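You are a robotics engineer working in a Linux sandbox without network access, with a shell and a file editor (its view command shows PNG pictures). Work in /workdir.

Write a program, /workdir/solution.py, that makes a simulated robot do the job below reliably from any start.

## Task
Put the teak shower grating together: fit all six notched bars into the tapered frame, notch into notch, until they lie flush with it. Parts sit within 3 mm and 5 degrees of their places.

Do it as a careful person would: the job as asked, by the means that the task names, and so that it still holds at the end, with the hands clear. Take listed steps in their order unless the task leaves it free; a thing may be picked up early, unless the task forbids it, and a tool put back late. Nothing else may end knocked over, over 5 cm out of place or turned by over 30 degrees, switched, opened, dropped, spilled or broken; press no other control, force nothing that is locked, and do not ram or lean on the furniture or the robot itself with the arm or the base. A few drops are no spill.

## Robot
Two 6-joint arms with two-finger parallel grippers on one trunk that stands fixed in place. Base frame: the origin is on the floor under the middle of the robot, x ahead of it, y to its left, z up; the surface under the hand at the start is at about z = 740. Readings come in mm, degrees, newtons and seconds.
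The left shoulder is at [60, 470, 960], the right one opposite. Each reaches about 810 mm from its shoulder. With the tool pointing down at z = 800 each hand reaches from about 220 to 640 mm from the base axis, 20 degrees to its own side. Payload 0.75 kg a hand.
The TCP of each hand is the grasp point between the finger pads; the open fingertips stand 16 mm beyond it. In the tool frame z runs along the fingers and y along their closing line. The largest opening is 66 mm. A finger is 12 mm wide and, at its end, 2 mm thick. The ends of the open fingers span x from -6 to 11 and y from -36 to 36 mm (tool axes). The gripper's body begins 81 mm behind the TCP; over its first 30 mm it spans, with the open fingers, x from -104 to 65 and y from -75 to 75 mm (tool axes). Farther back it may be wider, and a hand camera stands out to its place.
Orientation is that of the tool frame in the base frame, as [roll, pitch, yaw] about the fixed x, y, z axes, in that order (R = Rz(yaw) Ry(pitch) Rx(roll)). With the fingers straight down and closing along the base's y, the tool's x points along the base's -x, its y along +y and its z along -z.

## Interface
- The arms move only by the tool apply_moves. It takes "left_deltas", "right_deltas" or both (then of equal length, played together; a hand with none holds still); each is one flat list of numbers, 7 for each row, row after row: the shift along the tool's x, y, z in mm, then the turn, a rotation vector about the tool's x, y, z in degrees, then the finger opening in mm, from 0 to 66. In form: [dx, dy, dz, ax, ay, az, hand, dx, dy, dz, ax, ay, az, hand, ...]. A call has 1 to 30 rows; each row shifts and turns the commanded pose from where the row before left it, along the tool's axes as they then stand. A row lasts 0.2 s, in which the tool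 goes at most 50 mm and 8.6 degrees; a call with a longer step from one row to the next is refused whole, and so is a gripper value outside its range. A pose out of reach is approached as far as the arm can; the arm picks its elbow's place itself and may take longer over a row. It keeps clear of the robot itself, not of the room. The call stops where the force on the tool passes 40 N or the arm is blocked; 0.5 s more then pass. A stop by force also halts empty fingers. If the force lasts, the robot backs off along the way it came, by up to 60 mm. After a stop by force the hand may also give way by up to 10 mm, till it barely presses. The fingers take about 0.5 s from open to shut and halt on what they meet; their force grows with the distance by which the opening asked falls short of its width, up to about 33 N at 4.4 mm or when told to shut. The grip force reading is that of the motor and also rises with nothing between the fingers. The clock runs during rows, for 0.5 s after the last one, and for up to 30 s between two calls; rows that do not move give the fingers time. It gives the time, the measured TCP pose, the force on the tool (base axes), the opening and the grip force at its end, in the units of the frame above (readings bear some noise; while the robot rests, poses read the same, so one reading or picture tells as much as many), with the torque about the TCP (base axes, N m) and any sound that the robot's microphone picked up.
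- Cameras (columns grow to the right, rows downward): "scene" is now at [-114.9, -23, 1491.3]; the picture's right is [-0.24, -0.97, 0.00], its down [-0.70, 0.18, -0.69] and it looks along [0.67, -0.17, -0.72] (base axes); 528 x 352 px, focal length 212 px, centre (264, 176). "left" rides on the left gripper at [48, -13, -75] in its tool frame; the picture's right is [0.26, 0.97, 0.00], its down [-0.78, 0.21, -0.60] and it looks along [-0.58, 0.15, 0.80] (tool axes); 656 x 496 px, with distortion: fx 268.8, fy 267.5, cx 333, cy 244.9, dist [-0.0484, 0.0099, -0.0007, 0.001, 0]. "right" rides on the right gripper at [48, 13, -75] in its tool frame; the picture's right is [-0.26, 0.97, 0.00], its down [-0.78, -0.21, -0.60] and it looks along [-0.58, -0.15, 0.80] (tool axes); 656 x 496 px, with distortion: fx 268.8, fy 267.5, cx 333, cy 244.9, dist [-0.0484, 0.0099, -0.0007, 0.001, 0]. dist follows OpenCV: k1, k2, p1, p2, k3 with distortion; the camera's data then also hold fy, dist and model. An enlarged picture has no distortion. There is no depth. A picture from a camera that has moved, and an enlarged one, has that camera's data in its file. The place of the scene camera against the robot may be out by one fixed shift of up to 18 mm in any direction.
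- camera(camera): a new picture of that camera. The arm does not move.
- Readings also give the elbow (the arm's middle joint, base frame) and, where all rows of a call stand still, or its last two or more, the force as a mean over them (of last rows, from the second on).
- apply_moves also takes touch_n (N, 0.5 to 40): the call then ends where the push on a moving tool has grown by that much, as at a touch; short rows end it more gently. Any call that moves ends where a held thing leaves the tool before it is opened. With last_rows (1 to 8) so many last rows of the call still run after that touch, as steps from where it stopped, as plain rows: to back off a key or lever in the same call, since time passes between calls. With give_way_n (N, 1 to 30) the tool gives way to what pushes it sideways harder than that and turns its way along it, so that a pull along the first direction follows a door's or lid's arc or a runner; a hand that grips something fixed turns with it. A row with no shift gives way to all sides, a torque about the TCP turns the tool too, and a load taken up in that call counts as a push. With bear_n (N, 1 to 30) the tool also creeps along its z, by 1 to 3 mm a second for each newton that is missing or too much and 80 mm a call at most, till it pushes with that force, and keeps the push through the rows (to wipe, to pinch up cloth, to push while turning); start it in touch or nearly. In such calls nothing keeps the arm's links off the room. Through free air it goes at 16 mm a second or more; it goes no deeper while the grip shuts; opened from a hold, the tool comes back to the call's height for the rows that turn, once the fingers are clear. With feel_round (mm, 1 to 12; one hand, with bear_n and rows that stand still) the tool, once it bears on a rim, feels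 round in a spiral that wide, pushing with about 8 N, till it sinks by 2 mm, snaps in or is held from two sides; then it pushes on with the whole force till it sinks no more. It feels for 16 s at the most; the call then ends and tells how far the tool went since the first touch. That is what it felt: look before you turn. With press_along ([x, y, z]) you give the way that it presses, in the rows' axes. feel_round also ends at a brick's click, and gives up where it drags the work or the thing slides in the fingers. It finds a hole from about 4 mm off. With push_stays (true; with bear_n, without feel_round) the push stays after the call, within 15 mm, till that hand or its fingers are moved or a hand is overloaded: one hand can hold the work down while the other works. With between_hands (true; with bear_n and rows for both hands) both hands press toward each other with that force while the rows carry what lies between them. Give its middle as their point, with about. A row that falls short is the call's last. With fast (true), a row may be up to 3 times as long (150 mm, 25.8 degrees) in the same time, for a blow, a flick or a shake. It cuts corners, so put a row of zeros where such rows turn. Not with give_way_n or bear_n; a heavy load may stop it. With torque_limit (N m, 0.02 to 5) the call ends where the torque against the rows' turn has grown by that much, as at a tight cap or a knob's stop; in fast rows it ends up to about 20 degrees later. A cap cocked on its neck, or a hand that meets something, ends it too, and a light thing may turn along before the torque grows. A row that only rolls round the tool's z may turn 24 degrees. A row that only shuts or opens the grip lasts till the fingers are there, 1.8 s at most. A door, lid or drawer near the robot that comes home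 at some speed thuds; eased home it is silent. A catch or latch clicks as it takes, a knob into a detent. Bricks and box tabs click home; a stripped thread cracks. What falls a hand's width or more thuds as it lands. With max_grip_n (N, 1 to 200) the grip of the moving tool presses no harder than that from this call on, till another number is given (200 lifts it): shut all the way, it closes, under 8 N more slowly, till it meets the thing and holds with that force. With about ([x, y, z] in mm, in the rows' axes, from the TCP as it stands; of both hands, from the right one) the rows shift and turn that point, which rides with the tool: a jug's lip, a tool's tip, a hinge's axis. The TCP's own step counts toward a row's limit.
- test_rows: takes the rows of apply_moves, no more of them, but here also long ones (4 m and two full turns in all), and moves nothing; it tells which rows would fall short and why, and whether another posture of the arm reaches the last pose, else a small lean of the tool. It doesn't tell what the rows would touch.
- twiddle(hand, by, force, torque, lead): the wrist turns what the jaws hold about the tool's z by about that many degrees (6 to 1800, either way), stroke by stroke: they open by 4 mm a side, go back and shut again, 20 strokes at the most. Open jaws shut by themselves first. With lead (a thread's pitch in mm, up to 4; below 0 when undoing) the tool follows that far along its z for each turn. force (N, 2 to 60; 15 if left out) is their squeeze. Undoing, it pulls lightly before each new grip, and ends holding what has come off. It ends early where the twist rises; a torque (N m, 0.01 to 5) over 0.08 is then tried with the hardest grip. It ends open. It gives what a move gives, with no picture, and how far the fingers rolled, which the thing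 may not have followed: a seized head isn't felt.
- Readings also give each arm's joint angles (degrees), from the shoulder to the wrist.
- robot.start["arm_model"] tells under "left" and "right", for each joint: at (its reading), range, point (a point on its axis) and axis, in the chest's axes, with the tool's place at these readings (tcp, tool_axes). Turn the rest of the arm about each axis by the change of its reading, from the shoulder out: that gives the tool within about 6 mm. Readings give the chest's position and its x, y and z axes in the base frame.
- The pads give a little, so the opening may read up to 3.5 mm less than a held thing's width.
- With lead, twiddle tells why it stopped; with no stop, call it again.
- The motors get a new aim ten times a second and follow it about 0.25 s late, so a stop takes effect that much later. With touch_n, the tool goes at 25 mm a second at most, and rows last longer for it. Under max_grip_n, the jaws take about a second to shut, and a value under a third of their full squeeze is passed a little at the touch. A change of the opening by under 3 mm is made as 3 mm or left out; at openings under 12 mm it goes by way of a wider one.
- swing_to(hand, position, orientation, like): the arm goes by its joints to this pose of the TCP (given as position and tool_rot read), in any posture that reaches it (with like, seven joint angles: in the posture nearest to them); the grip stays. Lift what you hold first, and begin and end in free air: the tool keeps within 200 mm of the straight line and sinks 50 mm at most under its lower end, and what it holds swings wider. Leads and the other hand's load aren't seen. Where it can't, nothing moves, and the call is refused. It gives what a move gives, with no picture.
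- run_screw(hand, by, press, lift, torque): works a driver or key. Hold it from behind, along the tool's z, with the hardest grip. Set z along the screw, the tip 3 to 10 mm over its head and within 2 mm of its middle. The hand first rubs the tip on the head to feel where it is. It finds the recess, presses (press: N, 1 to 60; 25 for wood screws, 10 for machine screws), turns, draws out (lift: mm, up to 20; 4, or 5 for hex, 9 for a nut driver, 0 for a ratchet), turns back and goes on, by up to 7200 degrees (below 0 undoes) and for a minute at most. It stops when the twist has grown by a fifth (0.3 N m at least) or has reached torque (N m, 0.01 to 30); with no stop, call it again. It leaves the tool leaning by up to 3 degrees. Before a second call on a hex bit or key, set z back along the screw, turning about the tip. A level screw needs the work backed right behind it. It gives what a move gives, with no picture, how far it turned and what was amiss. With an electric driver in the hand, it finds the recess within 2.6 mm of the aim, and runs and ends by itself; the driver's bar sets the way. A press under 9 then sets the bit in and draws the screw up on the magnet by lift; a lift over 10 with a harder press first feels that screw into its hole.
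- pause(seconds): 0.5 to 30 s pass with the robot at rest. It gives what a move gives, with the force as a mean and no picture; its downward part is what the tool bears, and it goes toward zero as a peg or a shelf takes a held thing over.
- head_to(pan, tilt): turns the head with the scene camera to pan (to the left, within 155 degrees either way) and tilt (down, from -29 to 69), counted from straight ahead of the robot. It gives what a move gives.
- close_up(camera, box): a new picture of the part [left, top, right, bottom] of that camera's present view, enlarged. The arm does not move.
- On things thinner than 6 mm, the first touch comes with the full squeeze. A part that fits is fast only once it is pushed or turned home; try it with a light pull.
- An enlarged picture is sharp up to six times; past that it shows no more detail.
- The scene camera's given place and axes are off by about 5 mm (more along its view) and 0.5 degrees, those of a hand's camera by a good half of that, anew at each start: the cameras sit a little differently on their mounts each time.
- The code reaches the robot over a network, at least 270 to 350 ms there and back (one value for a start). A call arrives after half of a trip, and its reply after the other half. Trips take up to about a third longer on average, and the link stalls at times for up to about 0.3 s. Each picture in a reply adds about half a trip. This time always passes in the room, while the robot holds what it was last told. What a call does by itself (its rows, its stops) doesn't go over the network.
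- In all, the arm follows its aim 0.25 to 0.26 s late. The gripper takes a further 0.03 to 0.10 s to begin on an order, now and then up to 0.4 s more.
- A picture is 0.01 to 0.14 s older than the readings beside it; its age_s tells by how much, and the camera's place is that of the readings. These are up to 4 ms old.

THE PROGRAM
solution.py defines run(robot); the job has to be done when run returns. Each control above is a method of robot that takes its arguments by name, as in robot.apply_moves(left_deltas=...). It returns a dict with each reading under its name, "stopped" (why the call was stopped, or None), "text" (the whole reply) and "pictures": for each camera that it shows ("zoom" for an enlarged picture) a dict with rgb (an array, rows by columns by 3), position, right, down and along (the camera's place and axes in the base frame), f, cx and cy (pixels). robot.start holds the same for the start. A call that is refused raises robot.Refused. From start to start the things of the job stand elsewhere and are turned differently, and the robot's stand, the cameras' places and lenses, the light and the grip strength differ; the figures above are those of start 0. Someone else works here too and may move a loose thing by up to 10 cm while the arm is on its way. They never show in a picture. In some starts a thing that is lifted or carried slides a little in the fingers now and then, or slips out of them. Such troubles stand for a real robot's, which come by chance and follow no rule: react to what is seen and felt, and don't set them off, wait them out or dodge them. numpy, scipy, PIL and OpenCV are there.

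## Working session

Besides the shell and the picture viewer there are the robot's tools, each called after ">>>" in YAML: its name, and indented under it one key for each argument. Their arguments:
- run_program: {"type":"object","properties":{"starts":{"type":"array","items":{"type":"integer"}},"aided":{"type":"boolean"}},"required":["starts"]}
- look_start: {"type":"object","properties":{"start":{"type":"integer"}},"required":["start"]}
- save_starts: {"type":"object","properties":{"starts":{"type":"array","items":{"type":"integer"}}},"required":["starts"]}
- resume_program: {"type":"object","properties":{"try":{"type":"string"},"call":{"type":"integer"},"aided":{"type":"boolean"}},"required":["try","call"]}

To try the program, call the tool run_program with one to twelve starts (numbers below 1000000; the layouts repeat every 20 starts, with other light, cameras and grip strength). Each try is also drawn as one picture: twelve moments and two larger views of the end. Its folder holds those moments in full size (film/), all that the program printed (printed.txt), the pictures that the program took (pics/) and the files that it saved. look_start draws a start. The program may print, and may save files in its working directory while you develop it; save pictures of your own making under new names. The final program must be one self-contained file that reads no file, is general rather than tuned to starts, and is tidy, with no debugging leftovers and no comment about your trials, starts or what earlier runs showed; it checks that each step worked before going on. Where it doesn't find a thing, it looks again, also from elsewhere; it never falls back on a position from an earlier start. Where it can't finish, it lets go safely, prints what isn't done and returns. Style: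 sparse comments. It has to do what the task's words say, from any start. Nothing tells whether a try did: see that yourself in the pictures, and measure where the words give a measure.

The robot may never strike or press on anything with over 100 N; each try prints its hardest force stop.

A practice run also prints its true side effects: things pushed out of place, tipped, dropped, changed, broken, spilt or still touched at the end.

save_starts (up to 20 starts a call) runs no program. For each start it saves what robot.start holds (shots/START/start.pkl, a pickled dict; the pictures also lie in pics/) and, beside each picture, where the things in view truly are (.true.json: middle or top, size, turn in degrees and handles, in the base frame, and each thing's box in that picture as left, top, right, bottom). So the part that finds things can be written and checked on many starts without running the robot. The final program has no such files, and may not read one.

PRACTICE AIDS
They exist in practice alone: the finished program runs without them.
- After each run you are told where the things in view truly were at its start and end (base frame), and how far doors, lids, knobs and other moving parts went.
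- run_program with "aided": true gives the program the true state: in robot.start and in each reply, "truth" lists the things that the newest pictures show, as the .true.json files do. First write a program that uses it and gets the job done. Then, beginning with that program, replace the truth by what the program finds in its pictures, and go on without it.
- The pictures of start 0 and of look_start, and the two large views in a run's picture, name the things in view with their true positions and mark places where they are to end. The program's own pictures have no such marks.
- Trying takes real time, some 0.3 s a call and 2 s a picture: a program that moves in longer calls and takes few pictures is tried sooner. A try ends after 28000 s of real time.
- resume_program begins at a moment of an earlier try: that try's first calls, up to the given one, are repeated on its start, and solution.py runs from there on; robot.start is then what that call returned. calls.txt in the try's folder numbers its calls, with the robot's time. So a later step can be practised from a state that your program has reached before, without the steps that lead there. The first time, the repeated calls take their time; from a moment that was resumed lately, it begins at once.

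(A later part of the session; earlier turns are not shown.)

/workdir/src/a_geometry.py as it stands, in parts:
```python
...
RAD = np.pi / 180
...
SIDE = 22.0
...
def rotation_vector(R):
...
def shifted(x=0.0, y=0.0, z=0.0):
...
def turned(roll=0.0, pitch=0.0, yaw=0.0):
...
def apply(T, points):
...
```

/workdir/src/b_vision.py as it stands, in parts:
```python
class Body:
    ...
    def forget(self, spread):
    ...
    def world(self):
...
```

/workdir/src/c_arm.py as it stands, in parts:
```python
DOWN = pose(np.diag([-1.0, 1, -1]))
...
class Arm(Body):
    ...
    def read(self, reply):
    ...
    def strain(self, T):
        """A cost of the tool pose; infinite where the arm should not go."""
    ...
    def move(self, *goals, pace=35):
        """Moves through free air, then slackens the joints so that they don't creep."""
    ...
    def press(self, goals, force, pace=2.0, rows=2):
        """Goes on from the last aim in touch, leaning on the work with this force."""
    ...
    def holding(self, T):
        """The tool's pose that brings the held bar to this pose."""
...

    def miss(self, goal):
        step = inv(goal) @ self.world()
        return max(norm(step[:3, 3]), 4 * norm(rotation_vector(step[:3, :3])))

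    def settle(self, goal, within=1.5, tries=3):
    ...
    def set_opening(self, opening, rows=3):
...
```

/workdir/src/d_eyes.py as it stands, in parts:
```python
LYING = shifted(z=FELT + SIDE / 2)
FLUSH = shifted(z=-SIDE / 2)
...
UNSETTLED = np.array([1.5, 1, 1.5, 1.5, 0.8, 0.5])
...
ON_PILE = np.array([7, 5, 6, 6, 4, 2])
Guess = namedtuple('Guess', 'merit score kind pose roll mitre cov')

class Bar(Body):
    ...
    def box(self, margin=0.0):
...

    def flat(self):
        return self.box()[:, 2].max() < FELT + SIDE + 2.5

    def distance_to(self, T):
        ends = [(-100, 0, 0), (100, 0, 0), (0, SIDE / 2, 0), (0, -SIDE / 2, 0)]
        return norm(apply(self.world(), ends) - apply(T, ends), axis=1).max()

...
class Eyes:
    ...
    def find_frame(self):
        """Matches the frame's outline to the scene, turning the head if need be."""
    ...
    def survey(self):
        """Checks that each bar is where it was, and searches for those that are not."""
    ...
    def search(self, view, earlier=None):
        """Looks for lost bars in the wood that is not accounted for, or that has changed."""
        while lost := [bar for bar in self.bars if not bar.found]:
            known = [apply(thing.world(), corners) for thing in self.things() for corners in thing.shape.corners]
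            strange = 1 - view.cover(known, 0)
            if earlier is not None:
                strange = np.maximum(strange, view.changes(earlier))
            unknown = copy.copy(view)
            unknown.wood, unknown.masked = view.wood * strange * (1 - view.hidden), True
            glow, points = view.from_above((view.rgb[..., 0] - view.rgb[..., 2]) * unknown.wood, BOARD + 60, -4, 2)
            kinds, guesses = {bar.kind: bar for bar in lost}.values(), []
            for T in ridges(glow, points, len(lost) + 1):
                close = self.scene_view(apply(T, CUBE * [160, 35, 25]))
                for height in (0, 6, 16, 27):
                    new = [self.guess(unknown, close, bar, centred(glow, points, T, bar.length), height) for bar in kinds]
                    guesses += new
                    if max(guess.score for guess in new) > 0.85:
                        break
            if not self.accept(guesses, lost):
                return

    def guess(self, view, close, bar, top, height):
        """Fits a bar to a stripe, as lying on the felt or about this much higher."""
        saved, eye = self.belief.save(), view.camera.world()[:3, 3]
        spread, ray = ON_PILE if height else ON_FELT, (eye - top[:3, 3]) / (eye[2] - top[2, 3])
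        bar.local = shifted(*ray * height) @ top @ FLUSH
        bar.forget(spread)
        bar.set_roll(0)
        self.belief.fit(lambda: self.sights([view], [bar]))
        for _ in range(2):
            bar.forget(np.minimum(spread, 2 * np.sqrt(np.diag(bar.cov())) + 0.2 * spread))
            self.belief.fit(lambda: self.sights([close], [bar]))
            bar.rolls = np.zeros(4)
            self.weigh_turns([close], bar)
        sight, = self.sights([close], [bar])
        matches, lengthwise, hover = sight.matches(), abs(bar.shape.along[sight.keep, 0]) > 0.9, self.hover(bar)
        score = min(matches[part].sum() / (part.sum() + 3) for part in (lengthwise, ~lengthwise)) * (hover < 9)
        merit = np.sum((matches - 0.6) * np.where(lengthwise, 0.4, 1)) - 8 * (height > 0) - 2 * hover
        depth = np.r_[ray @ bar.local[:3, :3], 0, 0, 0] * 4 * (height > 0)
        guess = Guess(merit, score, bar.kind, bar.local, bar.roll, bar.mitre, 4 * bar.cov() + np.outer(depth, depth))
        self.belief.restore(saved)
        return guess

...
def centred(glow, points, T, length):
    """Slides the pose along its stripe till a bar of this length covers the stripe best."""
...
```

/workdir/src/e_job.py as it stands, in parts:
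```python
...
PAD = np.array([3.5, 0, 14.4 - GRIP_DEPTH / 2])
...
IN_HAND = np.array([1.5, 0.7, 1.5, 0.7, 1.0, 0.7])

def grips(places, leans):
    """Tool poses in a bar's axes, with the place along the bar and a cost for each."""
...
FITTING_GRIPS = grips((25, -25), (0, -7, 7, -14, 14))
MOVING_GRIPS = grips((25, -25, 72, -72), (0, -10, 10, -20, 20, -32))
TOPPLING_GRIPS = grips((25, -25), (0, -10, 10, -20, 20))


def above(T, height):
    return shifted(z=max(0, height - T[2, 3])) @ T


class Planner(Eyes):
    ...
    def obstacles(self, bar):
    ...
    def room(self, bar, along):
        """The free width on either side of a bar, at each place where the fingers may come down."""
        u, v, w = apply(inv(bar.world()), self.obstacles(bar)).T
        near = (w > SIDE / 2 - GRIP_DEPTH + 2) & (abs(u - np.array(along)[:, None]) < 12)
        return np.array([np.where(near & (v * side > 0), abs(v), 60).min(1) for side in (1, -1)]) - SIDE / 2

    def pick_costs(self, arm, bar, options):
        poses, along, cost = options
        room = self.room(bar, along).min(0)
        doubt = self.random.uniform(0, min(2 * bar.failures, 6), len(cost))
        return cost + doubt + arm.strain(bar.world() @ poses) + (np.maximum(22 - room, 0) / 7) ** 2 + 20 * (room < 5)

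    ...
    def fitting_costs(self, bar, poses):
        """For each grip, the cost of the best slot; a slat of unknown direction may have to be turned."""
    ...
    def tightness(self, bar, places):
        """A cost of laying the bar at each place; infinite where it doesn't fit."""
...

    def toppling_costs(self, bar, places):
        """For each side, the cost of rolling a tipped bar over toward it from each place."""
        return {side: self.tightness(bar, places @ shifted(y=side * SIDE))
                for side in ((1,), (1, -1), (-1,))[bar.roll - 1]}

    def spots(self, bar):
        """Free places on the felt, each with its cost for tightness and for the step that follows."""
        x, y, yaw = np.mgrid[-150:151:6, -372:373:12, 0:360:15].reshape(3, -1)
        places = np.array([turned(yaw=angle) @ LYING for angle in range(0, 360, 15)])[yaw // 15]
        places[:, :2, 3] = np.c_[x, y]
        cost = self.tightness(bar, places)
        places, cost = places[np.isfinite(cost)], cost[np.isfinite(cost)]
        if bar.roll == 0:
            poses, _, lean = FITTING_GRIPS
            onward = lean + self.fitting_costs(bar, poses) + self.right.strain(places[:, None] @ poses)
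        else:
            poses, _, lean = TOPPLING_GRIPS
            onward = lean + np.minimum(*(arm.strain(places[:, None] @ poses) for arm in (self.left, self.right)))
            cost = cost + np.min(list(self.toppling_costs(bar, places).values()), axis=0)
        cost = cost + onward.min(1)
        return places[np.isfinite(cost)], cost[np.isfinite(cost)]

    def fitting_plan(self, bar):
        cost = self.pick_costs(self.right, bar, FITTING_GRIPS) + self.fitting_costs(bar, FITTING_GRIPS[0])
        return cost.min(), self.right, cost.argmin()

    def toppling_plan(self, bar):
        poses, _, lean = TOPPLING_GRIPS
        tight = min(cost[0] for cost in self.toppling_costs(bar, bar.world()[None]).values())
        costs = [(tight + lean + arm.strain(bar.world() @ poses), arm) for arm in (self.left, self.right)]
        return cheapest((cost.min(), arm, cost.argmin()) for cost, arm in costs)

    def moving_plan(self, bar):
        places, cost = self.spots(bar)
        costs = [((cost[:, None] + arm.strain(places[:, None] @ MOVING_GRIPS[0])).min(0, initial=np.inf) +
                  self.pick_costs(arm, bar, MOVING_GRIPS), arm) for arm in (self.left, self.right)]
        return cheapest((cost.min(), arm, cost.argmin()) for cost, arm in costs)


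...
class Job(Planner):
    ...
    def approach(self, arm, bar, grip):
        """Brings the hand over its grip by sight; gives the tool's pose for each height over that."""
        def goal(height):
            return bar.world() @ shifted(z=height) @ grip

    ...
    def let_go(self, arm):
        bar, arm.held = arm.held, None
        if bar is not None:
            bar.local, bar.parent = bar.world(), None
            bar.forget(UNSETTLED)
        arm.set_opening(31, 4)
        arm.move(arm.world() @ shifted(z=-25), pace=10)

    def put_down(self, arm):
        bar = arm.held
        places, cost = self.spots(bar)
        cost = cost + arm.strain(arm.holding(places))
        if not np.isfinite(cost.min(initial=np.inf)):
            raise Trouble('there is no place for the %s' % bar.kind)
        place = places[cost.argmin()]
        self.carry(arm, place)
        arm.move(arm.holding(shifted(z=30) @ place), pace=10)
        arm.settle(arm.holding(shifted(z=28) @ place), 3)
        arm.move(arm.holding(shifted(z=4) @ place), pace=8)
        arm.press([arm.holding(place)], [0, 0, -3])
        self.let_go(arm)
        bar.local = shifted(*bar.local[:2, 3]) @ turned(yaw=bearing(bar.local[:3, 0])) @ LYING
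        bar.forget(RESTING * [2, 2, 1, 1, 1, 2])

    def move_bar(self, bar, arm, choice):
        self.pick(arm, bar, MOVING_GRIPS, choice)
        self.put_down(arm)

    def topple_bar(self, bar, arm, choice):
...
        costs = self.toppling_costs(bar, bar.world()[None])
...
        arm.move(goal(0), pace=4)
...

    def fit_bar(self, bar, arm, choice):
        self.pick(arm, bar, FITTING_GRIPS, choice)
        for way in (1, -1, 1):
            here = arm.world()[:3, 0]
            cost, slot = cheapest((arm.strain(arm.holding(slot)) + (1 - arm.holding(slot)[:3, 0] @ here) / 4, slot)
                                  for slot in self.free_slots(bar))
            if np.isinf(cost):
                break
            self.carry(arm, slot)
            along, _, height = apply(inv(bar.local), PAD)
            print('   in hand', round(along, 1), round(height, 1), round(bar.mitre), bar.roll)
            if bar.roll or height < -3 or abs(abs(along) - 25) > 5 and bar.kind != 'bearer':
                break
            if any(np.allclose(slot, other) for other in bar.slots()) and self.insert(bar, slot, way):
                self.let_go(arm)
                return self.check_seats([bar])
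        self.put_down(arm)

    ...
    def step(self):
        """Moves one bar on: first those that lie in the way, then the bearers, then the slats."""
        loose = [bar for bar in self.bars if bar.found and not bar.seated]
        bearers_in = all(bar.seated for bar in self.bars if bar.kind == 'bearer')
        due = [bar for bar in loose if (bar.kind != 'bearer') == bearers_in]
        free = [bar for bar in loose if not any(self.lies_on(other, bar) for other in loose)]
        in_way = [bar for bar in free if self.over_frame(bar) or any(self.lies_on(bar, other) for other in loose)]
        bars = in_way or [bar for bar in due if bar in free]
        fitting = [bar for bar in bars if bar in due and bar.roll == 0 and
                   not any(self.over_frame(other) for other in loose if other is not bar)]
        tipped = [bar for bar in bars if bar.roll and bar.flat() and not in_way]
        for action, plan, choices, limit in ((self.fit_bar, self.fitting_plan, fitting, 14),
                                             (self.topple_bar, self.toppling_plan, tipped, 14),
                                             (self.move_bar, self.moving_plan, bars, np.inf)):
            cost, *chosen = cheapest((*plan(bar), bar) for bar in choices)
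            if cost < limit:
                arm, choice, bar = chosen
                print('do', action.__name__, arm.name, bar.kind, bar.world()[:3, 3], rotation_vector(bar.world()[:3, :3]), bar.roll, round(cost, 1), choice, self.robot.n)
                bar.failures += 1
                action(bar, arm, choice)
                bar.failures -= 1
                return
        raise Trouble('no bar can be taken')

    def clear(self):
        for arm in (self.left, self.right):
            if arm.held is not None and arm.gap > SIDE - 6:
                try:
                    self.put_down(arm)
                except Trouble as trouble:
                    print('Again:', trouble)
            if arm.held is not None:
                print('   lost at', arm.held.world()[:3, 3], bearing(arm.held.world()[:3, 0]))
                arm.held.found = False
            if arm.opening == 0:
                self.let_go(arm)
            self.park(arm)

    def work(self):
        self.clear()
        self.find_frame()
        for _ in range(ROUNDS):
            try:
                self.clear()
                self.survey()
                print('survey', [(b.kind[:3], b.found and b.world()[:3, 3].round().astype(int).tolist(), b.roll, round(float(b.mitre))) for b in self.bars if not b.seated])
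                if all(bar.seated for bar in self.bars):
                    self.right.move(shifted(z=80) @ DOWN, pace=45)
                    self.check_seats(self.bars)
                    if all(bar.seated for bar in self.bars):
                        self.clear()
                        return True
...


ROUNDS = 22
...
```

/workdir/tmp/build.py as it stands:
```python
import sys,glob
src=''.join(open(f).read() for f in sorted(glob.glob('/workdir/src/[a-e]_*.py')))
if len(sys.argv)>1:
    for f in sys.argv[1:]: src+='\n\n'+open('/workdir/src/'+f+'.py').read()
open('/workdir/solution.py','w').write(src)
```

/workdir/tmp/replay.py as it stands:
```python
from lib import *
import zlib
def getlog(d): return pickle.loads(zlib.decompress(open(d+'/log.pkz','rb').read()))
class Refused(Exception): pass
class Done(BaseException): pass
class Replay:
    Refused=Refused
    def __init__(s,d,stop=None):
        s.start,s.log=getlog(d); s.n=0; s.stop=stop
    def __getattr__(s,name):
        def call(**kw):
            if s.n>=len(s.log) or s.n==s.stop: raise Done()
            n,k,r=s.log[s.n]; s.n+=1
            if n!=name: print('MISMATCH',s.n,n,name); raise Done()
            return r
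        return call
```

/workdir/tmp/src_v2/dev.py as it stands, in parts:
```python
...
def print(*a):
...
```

View /workdir/tmp/m.png

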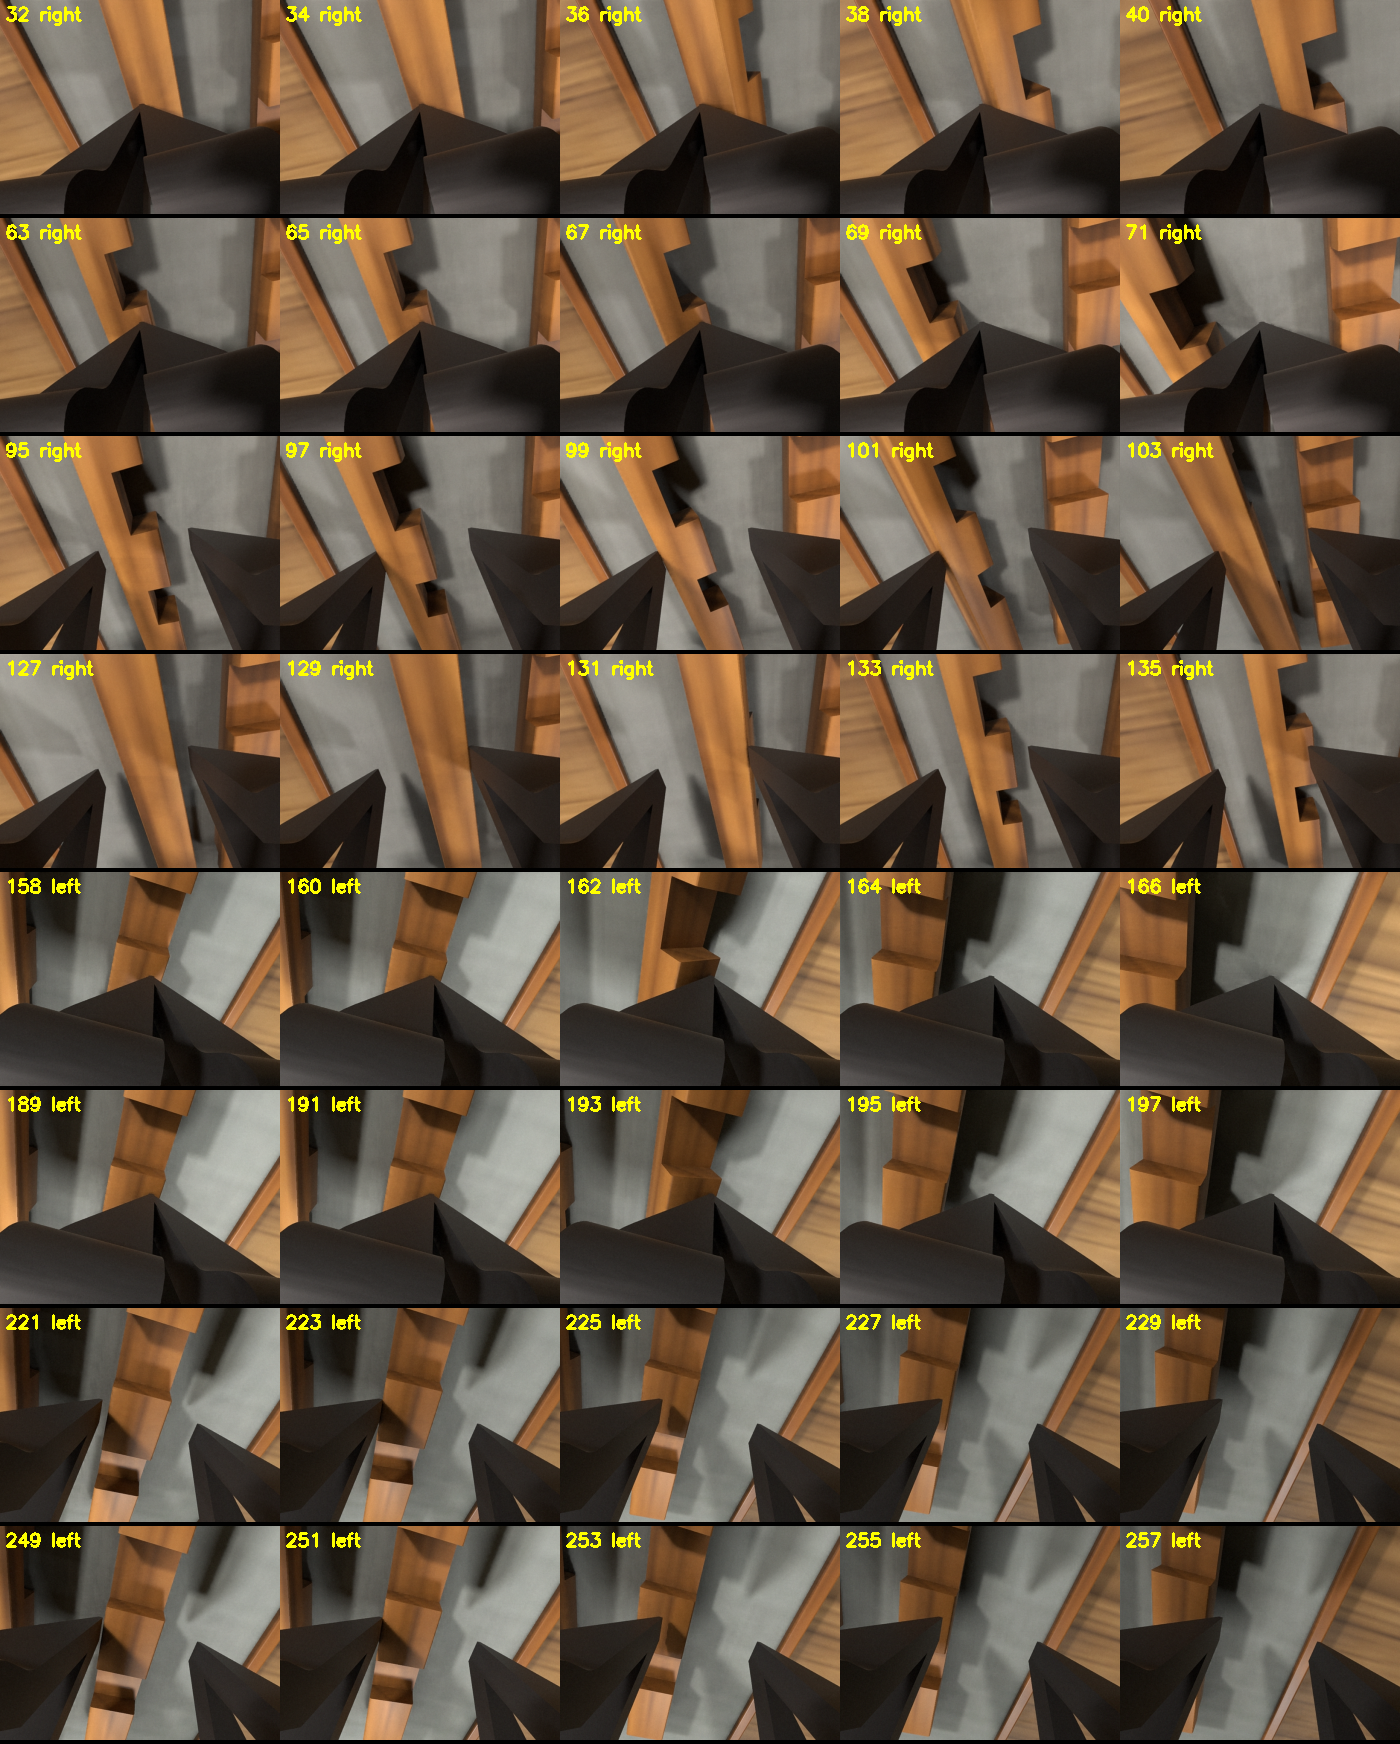

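```bash
cd /workdir && python3 - <<'EOF'
s=open('src/e_job.py').read()
a=s.index("    def topple_bar(self")
b=s.index("    def fit_bar(self")
new='''    def topple_bar(self, bar, arm, choice):
        """Rolls a tipped bar over its far lower edge, by stroking up its near side with one finger pad."""
        costs = self.toppling_costs(bar, bar.world()[None])
        side = min(costs, key=lambda side: costs[side][0])
        arm.opening = 36.0
        goal = self.approach(arm, bar, shifted(0, side * 4, 3.5) @ TOPPLING_GRIPS[0][choice])
        arm.move(goal(15), pace=5)
        arm.settle(goal(15), 1)
        arm.move(goal(0), pace=4)
        across, bar.found = bar.world()[:3, 1] * side, False
        arm.move(*[shifted(*across * ahead + [0, 0, up]) @ goal(0) for ahead, up in STROKE], pace=1.8)

'''
s=s[:a]+new+s[b:]
s=s.replace("IN_HAND = np","# The finger's way as it rolls a bar over: ahead and up.\nSTROKE = [(6.5, 0), (9.5, 5), (13.5, 9), (18.5, 12.5), (25, 15.5), (35, 18), (39, 20)]\nIN_HAND = np")
open('src/e_job.py','w').write(s)
EOF
cat > src/x_topple.py <<'EOF'
def experiment(robot):
    job = Job(robot)
    job.clear(); job.find_frame(); job.survey()
    def show(bar):
        print('Again', bar.kind, bar.found and bar.world()[:3, 3].round().astype(int).tolist(), bar.roll, round(float(bar.mitre)), robot.n)
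    for y in (-340, 334):
        bar = min((b for b in job.bars if b.found), key=lambda b: abs(b.world()[1, 3] - y))
        y0 = bar.world()[1, 3]
        show(bar)
        for i in range(4):
            try:
                if not bar.found: break
                side = np.sign(bar.world()[1, 1]) * np.sign(y) * (1 if abs(bar.world()[1, 3]) < abs(y0) + 10 else -1)
                job.toppling_costs = lambda bar, places: {side: np.zeros(len(places))}
                cost, arm, choice = job.toppling_plan(bar)
                job.topple_bar(bar, arm, choice)
            except Trouble as t:
                print('Again', t)
            job.clear(); job.survey(); show(bar)
EOF
python3 tmp/build.py dev x_topple
```

```text
(no output)
```

>>> run_program:
  starts: [3,5]

```text
start 3: the program ran to its end; ended at 307 s after 197 calls; force stops 0; side effects: none; picture: runs/014_start3/film.png
truly, at the start (base frame, mm): notched teak bearer middle [395.0, 135.0, 763.0], turned -90.0 degrees; notched teak bearer middle [405.0, -480.0, 763.0], turned -90.0 degrees; notched teak bearer middle [415.0, 15.0, 763.0], turned -90.0 degrees; long teak cross slat middle [405.0, -540.0, 763.0], turned 0.0 degrees; medium teak cross slat middle [405.0, 75.0, 763.0], turned 180.0 degrees; short teak cross slat middle [405.0, -420.0, 763.0], turned 180.0 degrees; teak grating frame middle [405.0, -200.0, 765.0], turned -90.0 degrees; grating work board middle [405.0, -200.0, 750.0], turned -90.0 degrees
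truly, at the end (base frame, mm): notched teak bearer middle [398.0, 144.0, 763.0], turned -85.0 degrees; notched teak bearer middle [405.0, -480.0, 763.0], turned -90.0 degrees; notched teak bearer middle [415.0, 15.0, 763.0], turned -90.0 degrees; long teak cross slat middle [405.0, -543.0, 763.0], turned -3.0 degrees; medium teak cross slat middle [405.0, 75.0, 763.0], turned 180.0 degrees; short teak cross slat middle [405.0, -420.0, 763.0], turned 180.0 degrees
Again long slat [0, -339, -15] 0 19 16
Again long slat [2, -370, -17] 3 -33 39
Again long slat [0, -343, -15] 0 -16 62
Again long slat [1, -372, -17] 3 -32 85
Again long slat [0, -342, -15] 0 15 108
Again bearer [-10, 334, -15] 0 0 108
Again bearer [-11, 356, -15] 0 0 131
Again bearer [-9, 346, -15] 0 0 154
Again bearer [-7, 334, -15] 0 0 176
Again bearer [-7, 343, -15] 0 0 197
calls 197 cpu 27

start 5: the program ran to its end; ended at 264 s after 172 calls; force stops 0; side effects: none; picture: runs/014_start5/film.png
truly, at the start (base frame, mm): notched teak bearer middle [421.0, 166.0, 763.0], turned -80.0 degrees; notched teak bearer middle [405.0, -480.0, 763.0], turned -90.0 degrees; notched teak bearer middle [415.0, 15.0, 763.0], turned -90.0 degrees; long teak cross slat middle [405.0, -540.0, 763.0], turned 0.0 degrees; medium teak cross slat middle [356.0, 81.0, 763.0], turned -168.0 degrees; short teak cross slat middle [405.0, -420.0, 763.0], turned 180.0 degrees; teak grating frame middle [405.0, -200.0, 765.0], turned -90.0 degrees; grating work board middle [405.0, -200.0, 750.0], turned -90.0 degrees
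truly, at the end (base frame, mm): notched teak bearer middle [417.0, 167.0, 763.0], turned -95.0 degrees; notched teak bearer middle [405.0, -480.0, 763.0], turned -90.0 degrees; notched teak bearer middle [415.0, 15.0, 763.0], turned -90.0 degrees; long teak cross slat middle [406.0, -550.0, 763.0], turned -9.0 degrees; medium teak cross slat middle [356.0, 81.0, 763.0], turned -168.0 degrees; short teak cross slat middle [405.0, -420.0, 763.0], turned 180.0 degrees
Again long slat [0, -339, -15] 0 17 16
Again long slat [1, -368, -16] 3 -30 37
Again long slat [1, -343, -15] 0 -15 60
Again long slat [0, -375, -16] 3 -34 84
Again long slat [2, -349, -15] 0 -16 108
Again bearer [16, 365, -15] 0 0 108
Again bearer [16, 398, -15] 3 0 125
Again the bearer does not lie as it was seen
Again bearer [16, 398, -15] 3 0 131
Again bearer [12, 376, -15] 0 0 148
Again bearer [13, 366, -15] 0 0 172
calls 172 cpu 24
```

```bash
cd /workdir && cat > src/x_topple.py <<'EOF'
def experiment(robot):
    job = Job(robot)
    job.clear(); job.find_frame(); job.survey()
    def show(bar):
        print('Again', bar.kind, bar.found and bar.world()[:3, 3].round().astype(int).tolist(), bar.roll, round(float(bar.mitre)), robot.n)
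    def snap(name, arm, bar):
        print('  ', name, robot.n, apply(inv(bar.world()) @ arm.world(), [4, 0, 16]), rotation_vector((inv(bar.world()) @ arm.world() @ DOWN)[:3, :3]), arm.force)
        robot.close_up(camera=arm.name, box=[170, 70, 490, 310])
    def pad_roll(self, bar, arm, choice, side):
        arm.opening = 36.0
        goal = self.approach(arm, bar, shifted(0, side * 4, 3.5) @ TOPPLING_GRIPS[0][choice])
        arm.move(goal(15), pace=5)
        arm.settle(goal(15), 1)
        arm.move(goal(0), pace=4)
        across, bar.found = bar.world()[:3, 1] * side, False
        snap('beside', arm, bar)
        for ahead, up in STROKE[:5]:
            arm.press([shifted(*across * ahead + [0, 0, up]) @ goal(0)], [0, 0, 0], 1.8)
            snap('roll', arm, bar)
        arm.press([shifted(*across * ahead + [0, 0, up]) @ goal(0) for ahead, up in STROKE[5:]], [0, 0, 0], 1.8)
    for y in (-279, 334):
        bar = min((b for b in job.bars if b.found), key=lambda b: abs(b.world()[1, 3] - y))
        y0 = bar.world()[1, 3]
        show(bar)
        for i in range(2):
            try:
                if not bar.found: break
                side = np.sign(bar.world()[1, 1]) * np.sign(y) * (1 if abs(bar.world()[1, 3]) < abs(y0) + 10 else -1)
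                job.toppling_costs = lambda bar, places: {side: np.zeros(len(places))}
                cost, arm, choice = job.toppling_plan(bar)
                pad_roll(job, bar, arm, choice, side)
            except Trouble as t:
                print('Again', t)
            job.clear(); job.survey(); show(bar)
EOF
python3 tmp/build.py dev x_topple
```

```text
(no output)
```

>>> run_program:
  starts: [3]

```text
start 3: the program ran to its end; ended at 117 s after 83 calls; force stops 0; side effects: none; picture: runs/015_start3/film.png
truly, at the start (base frame, mm): notched teak bearer middle [395.0, 135.0, 763.0], turned -90.0 degrees; notched teak bearer middle [405.0, -480.0, 763.0], turned -90.0 degrees; notched teak bearer middle [415.0, 15.0, 763.0], turned -90.0 degrees; long teak cross slat middle [405.0, -540.0, 763.0], turned 0.0 degrees; medium teak cross slat middle [405.0, 75.0, 763.0], turned 180.0 degrees; short teak cross slat middle [405.0, -420.0, 763.0], turned 180.0 degrees; teak grating frame middle [405.0, -200.0, 765.0], turned -90.0 degrees; grating work board middle [405.0, -200.0, 750.0], turned -90.0 degrees
truly, at the end (base frame, mm): notched teak bearer middle [394.0, 159.0, 767.0], turned -82.0 degrees; notched teak bearer middle [404.0, -505.0, 767.0], turned -98.0 degrees; notched teak bearer middle [415.0, 15.0, 763.0], turned -90.0 degrees; long teak cross slat middle [405.0, -542.0, 763.0], turned -1.0 degrees; medium teak cross slat middle [405.0, 75.0, 763.0], turned 180.0 degrees; short teak cross slat middle [405.0, -420.0, 763.0], turned 180.0 degrees
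Again bearer [0, -279, -15] 0 0 16
Again bearer False 0 0 49
Again bearer [-10, 334, -15] 0 0 49
Again bearer False 0 0 83
calls 83 cpu 16
```

```bash
cd /workdir/tmp && grep -v trial ../runs/015_start3/trace.txt; python3 pics2.py ../runs/015_start3 "[$(grep -E '^   (over|touch|roll|beside)' ../runs/015_start3/trace.txt | awk '{printf "%d,", $2+1}')]" 6 280
```

```text
Again bearer [0, -279, -15] 0 0 16
   beside 32 [23.16 -2.95 -2.56] [-0.08  0.39 -0.08] [-0.4 -0.6  0.3]
   roll 34 [ 26.93 -10.82  -1.43] [-0.08 -0.34  0.01] [ 0.1  1.  -1.2]
   roll 36 [ 25.22 -14.06   2.25] [0.18 0.17 0.12] [-0.6  0.5 -2.6]
   roll 38 [ 25.37 -17.78   6.84] [0.18 0.05 0.14] [ 1.6  0.2 -1.6]
   roll 40 [ 24.89 -23.63   8.92] [0.25 0.14 0.14] [-0.8  0.5 -2.3]
   roll 42 [ 25.52 -29.67  12.31] [0.23 0.13 0.06] [-0.2  1.1 -2.1]
Again bearer False 0 0 49
Again bearer [-10, 334, -15] 0 0 49
   beside 65 [21.82  6.33 -5.12] [ 0.69  0.64 -0.09] [ 0.7 -0.6 -0.5]
   roll 67 [22.75 10.53 -2.7 ] [ 0.37  0.24 -0.06] [ 3.7 -2.1 -1.7]
   roll 69 [23.9  13.72  1.73] [ 0.07  0.13 -0.15] [ 4.  -3.  -1.1]
   roll 71 [25.08 17.87  5.51] [ 0.08  0.11 -0.06] [ 2.7 -3.9 -0.6]
   roll 73 [24.51 22.3   8.89] [ 0.1   0.29 -0.06] [ 2.9 -4.2 -1.3]
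   roll 75 [25.1  29.18 13.05] [ 0.11  0.25 -0.16] [ 2.5 -2.4 -1.9]
Again bearer False 0 0 83
calls 83 cpu 16
```

View /workdir/tmp/m.png

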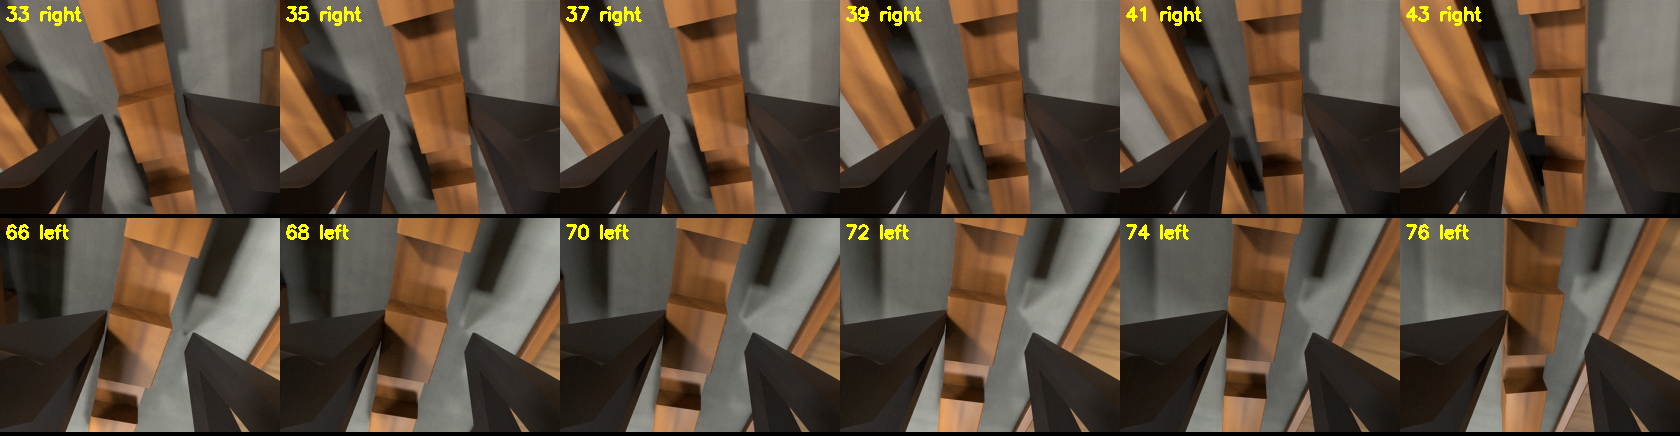

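```bash
cd /workdir/tmp && python3 pics2.py ../runs/015_start3 "[47,48,49,80,81,82,83]" 3 560; grep trial ../runs/015_start3/trace.txt | tail -3
```

```text
   trial bearer 80 0.86 [ -9.61 334.13 -15.02] [0.01 0.01 0.09] 0 0 0.0 0.0
   trial short slat 78 0.95 [   0.36 -219.44  -15.02] [-0.02  0.01 -0.01] 0 0 0.0 0.0
   trial medium slat 66 0.81 [  0.39 274.2  -15.04] [0.01 0.01 0.1 ] 0 0 0.0 0.1
```

View /workdir/tmp/m.png

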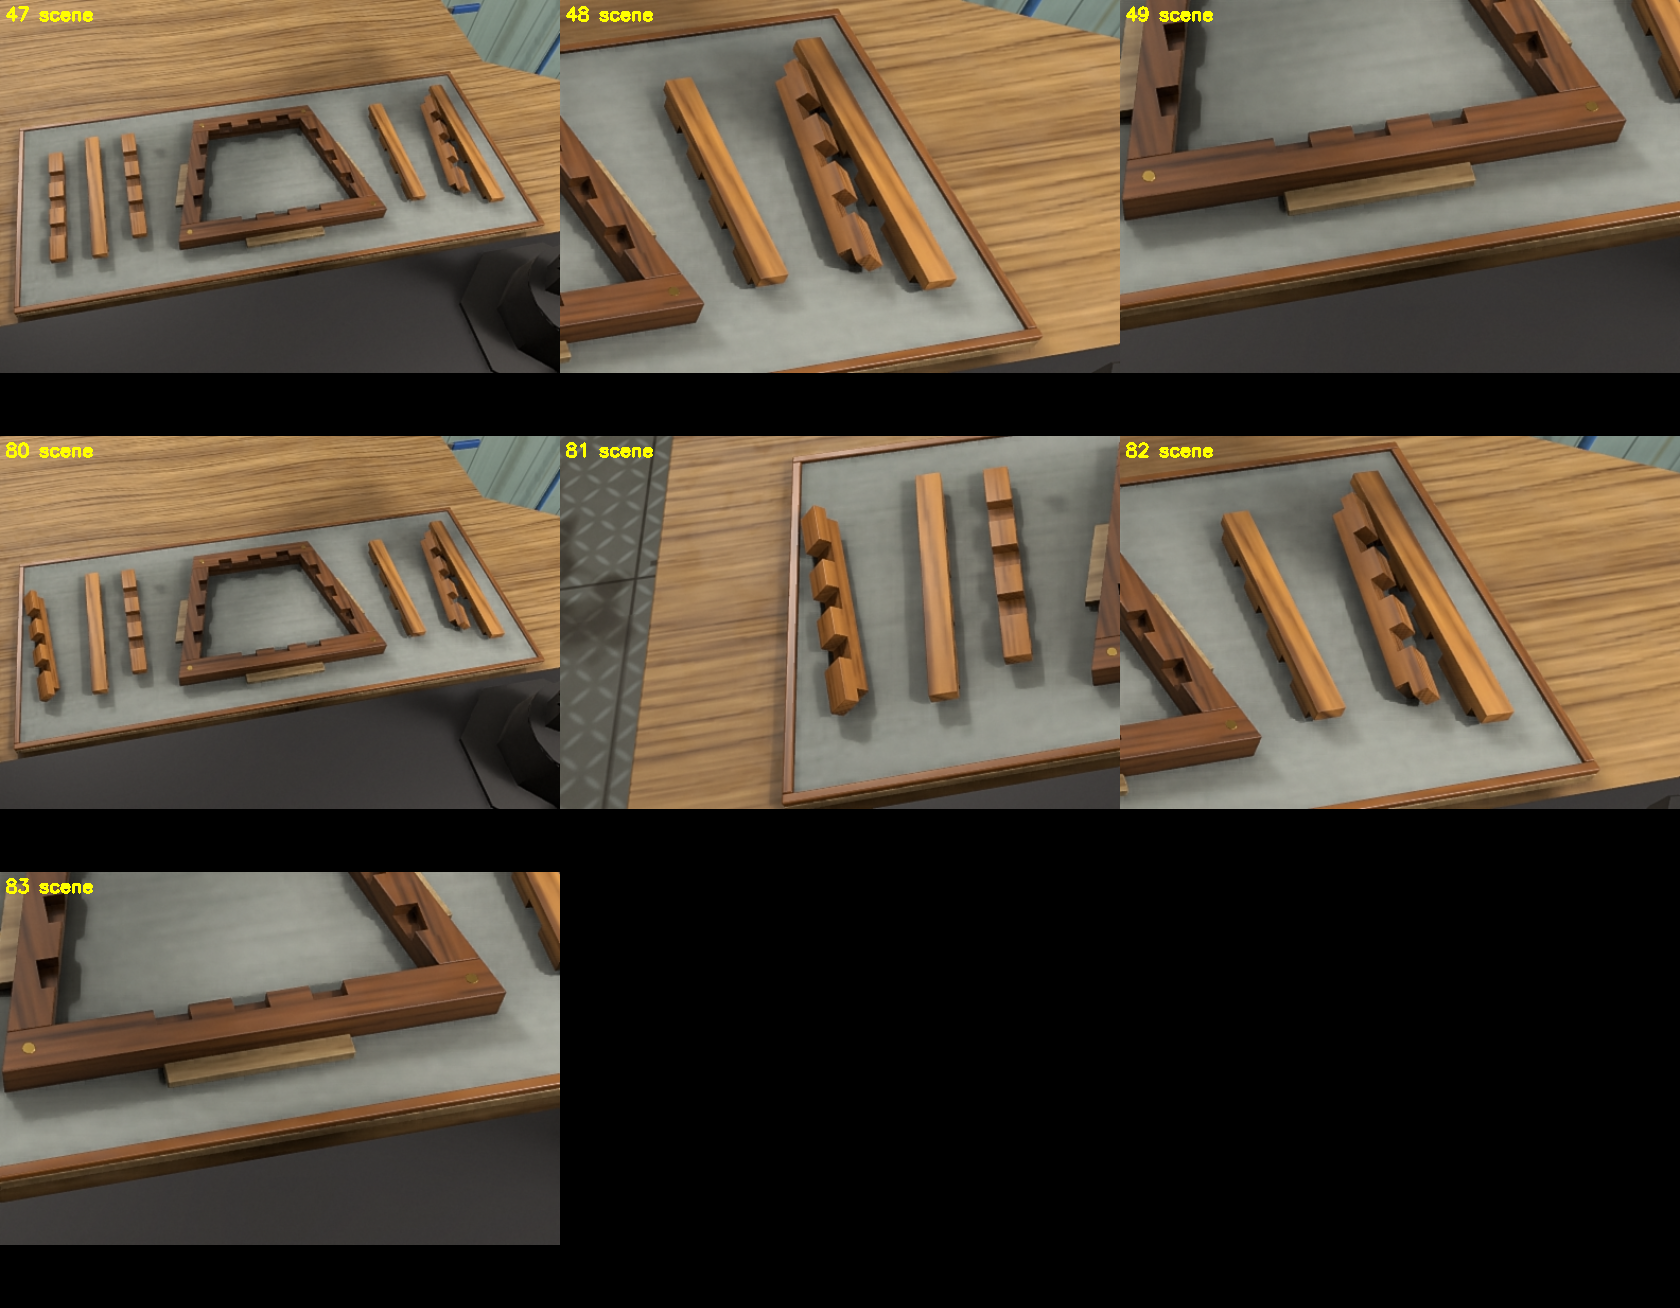

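```bash
cd /workdir && cp -r src tmp/src_v3 && python3 - <<'EOF'
s=open('src/e_job.py').read()
def cut(s,a,b,new=''):
    i=s.index(a); j=s.index(b,i)
    return s[:i]+new+s[j:]
s=cut(s,"# The finger's way","IN_HAND = np")
s=s.replace("TOPPLING_GRIPS = grips((25, -25), (0, -10, 10, -20, 20))\n","")
s=s.replace('''def above(T, height):''','''def tipped(side):
    """Tips a bar toward this side, about its lower edge."""
    edge = shifted(0, side * SIDE / 2, -SIDE / 2)
    return edge @ turned(roll=-36 * side) @ inv(edge)


def above(T, height):''')
s=cut(s,"    def toppling_costs(","    def fitting_plan(",'''    def spots(self, bar):
        """Poses in which a bar may be let go, each with a cost for tightness and for the step that follows."""
        x, y, yaw = np.mgrid[-150:151:6, -372:373:12, 0:360:15].reshape(3, -1)
        places = np.array([turned(yaw=angle) @ LYING for angle in range(0, 360, 15)])[yaw // 15]
        places[:, :2, 3] = np.c_[x, y]
        cost = self.tightness(bar, places)
        places, cost = places[np.isfinite(cost)], cost[np.isfinite(cost)]
        side = bar.way_up()
        rests = places @ shifted(y=side * (SIDE + 4))
        if side:
            finger = np.array([(u, side * v, 0, 1) for u in (-60, -20, 20, 60) for v in (55, 80)])
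            gaps = cKDTree(self.obstacles(bar)[:, :2]).query((places @ finger.T)[:, :2].transpose(0, 2, 1))[0]
            cost = cost + self.tightness(bar, rests) + (np.maximum(24 - gaps.min(1), 0) / 3) ** 2
            places = places @ tipped(side)
        poses, _, lean = FITTING_GRIPS
        onward = lean + self.fitting_costs(bar, poses) + self.right.strain(rests[:, None] @ poses)
        cost = cost + np.minimum(onward.min(1), 8 if side else 40)
        return places[np.isfinite(cost)], cost[np.isfinite(cost)]

''')
s=cut(s,"    def toppling_plan(","    def moving_plan(")
s=cut(s,"    def topple_bar(","    def fit_bar(")
s=s.replace('''        arm.press([arm.holding(place)], [0, 0, -3])
        self.let_go(arm)
''','''        arm.press([arm.holding(place)], [0, 0, -3])
        if bar.roll:
            return self.roll_over(arm)
        self.let_go(arm)
''')
s=s.replace('''    def move_bar(self''','''    def roll_over(self, arm):
        """Lets go of a bar that stands tipped on an edge, and pushes it on over with the upper finger."""
        bar, start = arm.held, arm.world()
        ahead = np.cross([0, 0, bar.way_up()], bar.world()[:3, 0])
        print('   tipped', bar.world()[:3, 3], bar.box()[:, 2].min(), apply(inv(bar.local), PAD), arm.force, self.robot.n)
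        arm.release()
        bar.found = False
        arm.set_opening(29, 4)
        arm.move(*[shifted(*ahead * far + [0, 0, up]) @ start for far, up in ((6, 4), (22, 6), (28, 20))], pace=1.8)

    def move_bar(self''')
s=s.replace('''        bar, arm.held = arm.held, None
        if bar is not None:
            bar.local, bar.parent = bar.world(), None
            bar.forget(UNSETTLED)
        arm.set_opening(31, 4)''','''        if arm.held is not None:
            arm.release().forget(UNSETTLED)
        arm.set_opening(31, 4)''')
s=s.replace('''        tipped = [bar for bar in bars if bar.roll and bar.flat() and not in_way]
''','')
s=s.replace('''                                             (self.topple_bar, self.toppling_plan, tipped, 14),
''','')
# grips for tilted bars
s=s.replace("return cost + doubt + arm.strain(bar.world() @ poses)","return cost + doubt + arm.strain(bar.righted() @ poses)")
s=s.replace("u, v, w = apply(inv(bar.world()), self.obstacles(bar)).T\n        near","u, v, w = apply(inv(bar.righted()), self.obstacles(bar)).T\n        near")
s=s.replace("return bar.world() @ shifted(z=height) @ grip","return bar.righted() @ shifted(z=height) @ grip")
open('src/e_job.py','w').write(s)

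s=open('src/c_arm.py').read()
s=s.replace('''    def miss(self, goal):''','''    def release(self):
        bar, self.held = self.held, None
        bar.local, bar.parent = bar.world(), None
        return bar

    def miss(self, goal):''')
open('src/c_arm.py','w').write(s)

s=open('src/d_eyes.py').read()
s=cut(s,"    def flat(self):","    def distance_to(",'''    def way_up(self):
        """The side toward which the bar has to be rolled."""
        return (0, 1, 1, -1)[self.roll]

    def tilt(self):
        return np.arctan2(*self.world()[2, 1:3]) / RAD

    def righted(self):
        """The pose to grip by; the fingers turn a strongly tilted bar part of the way themselves."""
        return self.world() @ turned(roll=np.clip(self.tilt(), -22, 22) - self.tilt())

''')
s=s.replace('''                for height in (0, 6, 16, 27):
                    new = [self.guess(unknown, close, bar, centred(glow, points, T, bar.length), height) for bar in kinds]
                    guesses += new
''','''                for height, tilt in LIES:
                    new = [self.guess(unknown, close, bar, centred(glow, points, T, bar.length), height, tilt)
                           for bar in kinds]
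                    guesses += new
''')
s=s.replace('''    def guess(self, view, close, bar, top, height):
        """Fits a bar to a stripe, as lying on the felt or about this much higher."""''','''    def guess(self, view, close, bar, top, height, tilt):
        """Fits a bar to a stripe, as lying on the felt or about this much higher and this much tilted."""''')
s=s.replace("bar.local = shifted(*ray * height) @ top @ FLUSH","bar.local = shifted(*ray * height) @ top @ FLUSH @ turned(roll=tilt)")
s=s.replace("Guess = namedtuple","# The heights over the felt and the tilts from which the search for a bar begins.\nLIES = [(0, 0), (6, 0), (16, 0), (27, 0)] + list(itertools.product((5, 18), (22, -22, 44)))\nGuess = namedtuple")
open('src/d_eyes.py','w').write(s)
EOF
cd tmp && cat > t14.py <<'EOF'
# offline finder test: t14.py run survey_call  (uses the logged pictures; close-ups are served from the nearest logged ones)
from replay import *
import sys
r=Replay('../runs/015_start3')
job=Job(r)
job.clear(); job.find_frame(); job.survey()
for n in (46,79):
    r.n=n
    for b in job.bars:
        if b.kind=='bearer' and (abs(b.world()[1,3]+279)<9 or n==79 and b.world()[1,3]>320): b.found=False
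    t=time.time()
    try: job.survey()
    except Done: pass
    print(n,time.time()-t,[(b.kind[:3], b.found and b.world()[:3, 3].round().astype(int).tolist(), b.roll, round(b.tilt())) for b in job.bars])
EOF
python3 t14.py 2>&1 | tail -12
```

```text
   trial bearer 100 0.98 [ 10.25 214.33 -15.03] [0.05 0.01 0.03] 0 0 0 0.1
   trial bearer 92 0.93 [   0.27 -279.11  -15.02] [-0.05  0.01 -0.05] 0 0 0.0 0.0
   trial long slat 91 0.95 [   0.19 -338.97  -15.03] [-0.01  0.01  0.04] 0 0 0.0 0.1
   trial bearer 80 0.86 [ -9.61 334.13 -15.02] [0.01 0.01 0.09] 0 0 0.0 0.0
   trial short slat 78 0.95 [   0.36 -219.44  -15.02] [-0.02  0.01 -0.01] 0 0 0.0 0.0
   trial medium slat 66 0.81 [  0.39 274.2  -15.04] [0.01 0.01 0.1 ] 0 0 0.0 0.1
   trial bearer 59 0.87 [  -2.24 -302.43   -8.87] [ -4.03 -67.67 158.7 ] 0 0 0 1.6
46 3.6659040451049805 [('bea', [10, 215, -15], 0, 0), ('bea', [-2, -302, -9], 0, -46), ('bea', [-10, 334, -15], 0, 0), ('lon', [0, -340, -15], 0, 0), ('med', [0, 274, -15], 0, 0), ('sho', [0, -220, -15], 0, 0)]
   trial bearer 76 0.93 [ -9.71 358.92 -12.29] [43.88  3.09  7.27] 3 0 0 1.9
79 2.8040027618408203 [('bea', [10, 215, -15], 0, 0), ('bea', [0, -305, -13], 0, -46), ('bea', [-10, 359, -12], 3, 44), ('lon', [0, -340, -15], 0, 0), ('med', [0, 274, -15], 0, 0), ('sho', [0, -220, -15], 0, 0)]
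```

```bash
cd /workdir && sed -i 's/        if bar.roll:\n            return self.roll_over/X/' src/e_job.py && python3 - <<'EOF'
s=open('src/e_job.py').read()
s=s.replace("        if bar.roll:\n            return self.roll_over(arm)","        if bar.way_up():\n            return self.roll_over(arm)")
s=s.replace('''        self.clear()
        self.find_frame()
        for _ in range(ROUNDS):''','''        if self.whole is None:
            self.clear()
            self.find_frame()
        for _ in range(ROUNDS):''')
open('src/e_job.py','w').write(s)
EOF
cat > src/x_topple.py <<'EOF'
def experiment(robot):
    job = Job(robot)
    job.clear(); job.find_frame(); job.survey()
    def show(bar):
        print('Again', bar.kind, bar.found and bar.world()[:3, 3].round().astype(int).tolist(), bar.roll, round(float(bar.mitre)), robot.n)
    for y, side in ((-340, 1), (334, 1), (-279, -1), (-279, -1)):
        bar = min((b for b in job.bars if b.found), key=lambda b: abs(b.world()[1, 3] - y))
        try:
            bar.way_up = lambda: side
            cost, arm, choice = job.moving_plan(bar)
            print('force', cost, arm.name, robot.n)
            job.move_bar(bar, arm, choice)
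        except Trouble as t:
            print('Again', t)
        del bar.way_up
        job.clear(); job.survey(); show(bar)
    print('All' if job.work() else 'Not')
EOF
python3 tmp/build.py dev x_topple
```

```text
(no output)
```

>>> run_program:
  starts: [3]

```text
start 3: the program ran to its end; ended at 754 s after 402 calls; force stops 0; side effects: none; picture: runs/016_start3/film.png
truly, at the start (base frame, mm): notched teak bearer middle [395.0, 135.0, 763.0], turned -90.0 degrees; notched teak bearer middle [405.0, -480.0, 763.0], turned -90.0 degrees; notched teak bearer middle [415.0, 15.0, 763.0], turned -90.0 degrees; long teak cross slat middle [405.0, -540.0, 763.0], turned 0.0 degrees; medium teak cross slat middle [405.0, 75.0, 763.0], turned 180.0 degrees; short teak cross slat middle [405.0, -420.0, 763.0], turned 180.0 degrees; teak grating frame middle [405.0, -200.0, 765.0], turned -90.0 degrees; grating work board middle [405.0, -200.0, 750.0], turned -90.0 degrees
truly, at the end (base frame, mm): notched teak bearer middle [405.0, -201.0, 767.0], turned -90.0 degrees; notched teak bearer middle [454.0, -576.0, 763.0], turned -89.0 degrees; notched teak bearer middle [405.0, -251.0, 767.0], turned -90.0 degrees; long teak cross slat middle [350.0, -554.0, 765.0], turned 2.0 degrees; medium teak cross slat middle [412.0, 65.0, 763.0], turned -166.0 degrees; short teak cross slat middle [405.0, -420.0, 763.0], turned 180.0 degrees
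Again the long slat does not lie as it was seen
Again long slat [-39, -316, -15] 0 15 27
Again bearer False 0 0 55
Again bearer False 0 0 84
Again long slat [18, -312, -17] 3 -14 121
Again: the bearer is not in the hand as it should be 137
Again: the bearer is not in the hand as it should be
Again: the bearer does not lie as it was seen 194
Again: no bar can be taken 201
Again: no bar can be taken 206
Again: no bar can be taken 211
Again: no bar can be taken 322
Again: no bar can be taken 328
Again: no bar can be taken 334
Again: no bar can be taken 340
Again: no bar can be taken 346
Again: no bar can be taken 352
Again: no bar can be taken 358
Again: no bar can be taken 364
Again: no bar can be taken 370
Again: no bar can be taken 376
Again: no bar can be taken 382
Again: no bar can be taken 388
Again: no bar can be taken 394
Again: no bar can be taken 400
Not
calls 402 cpu 199
```

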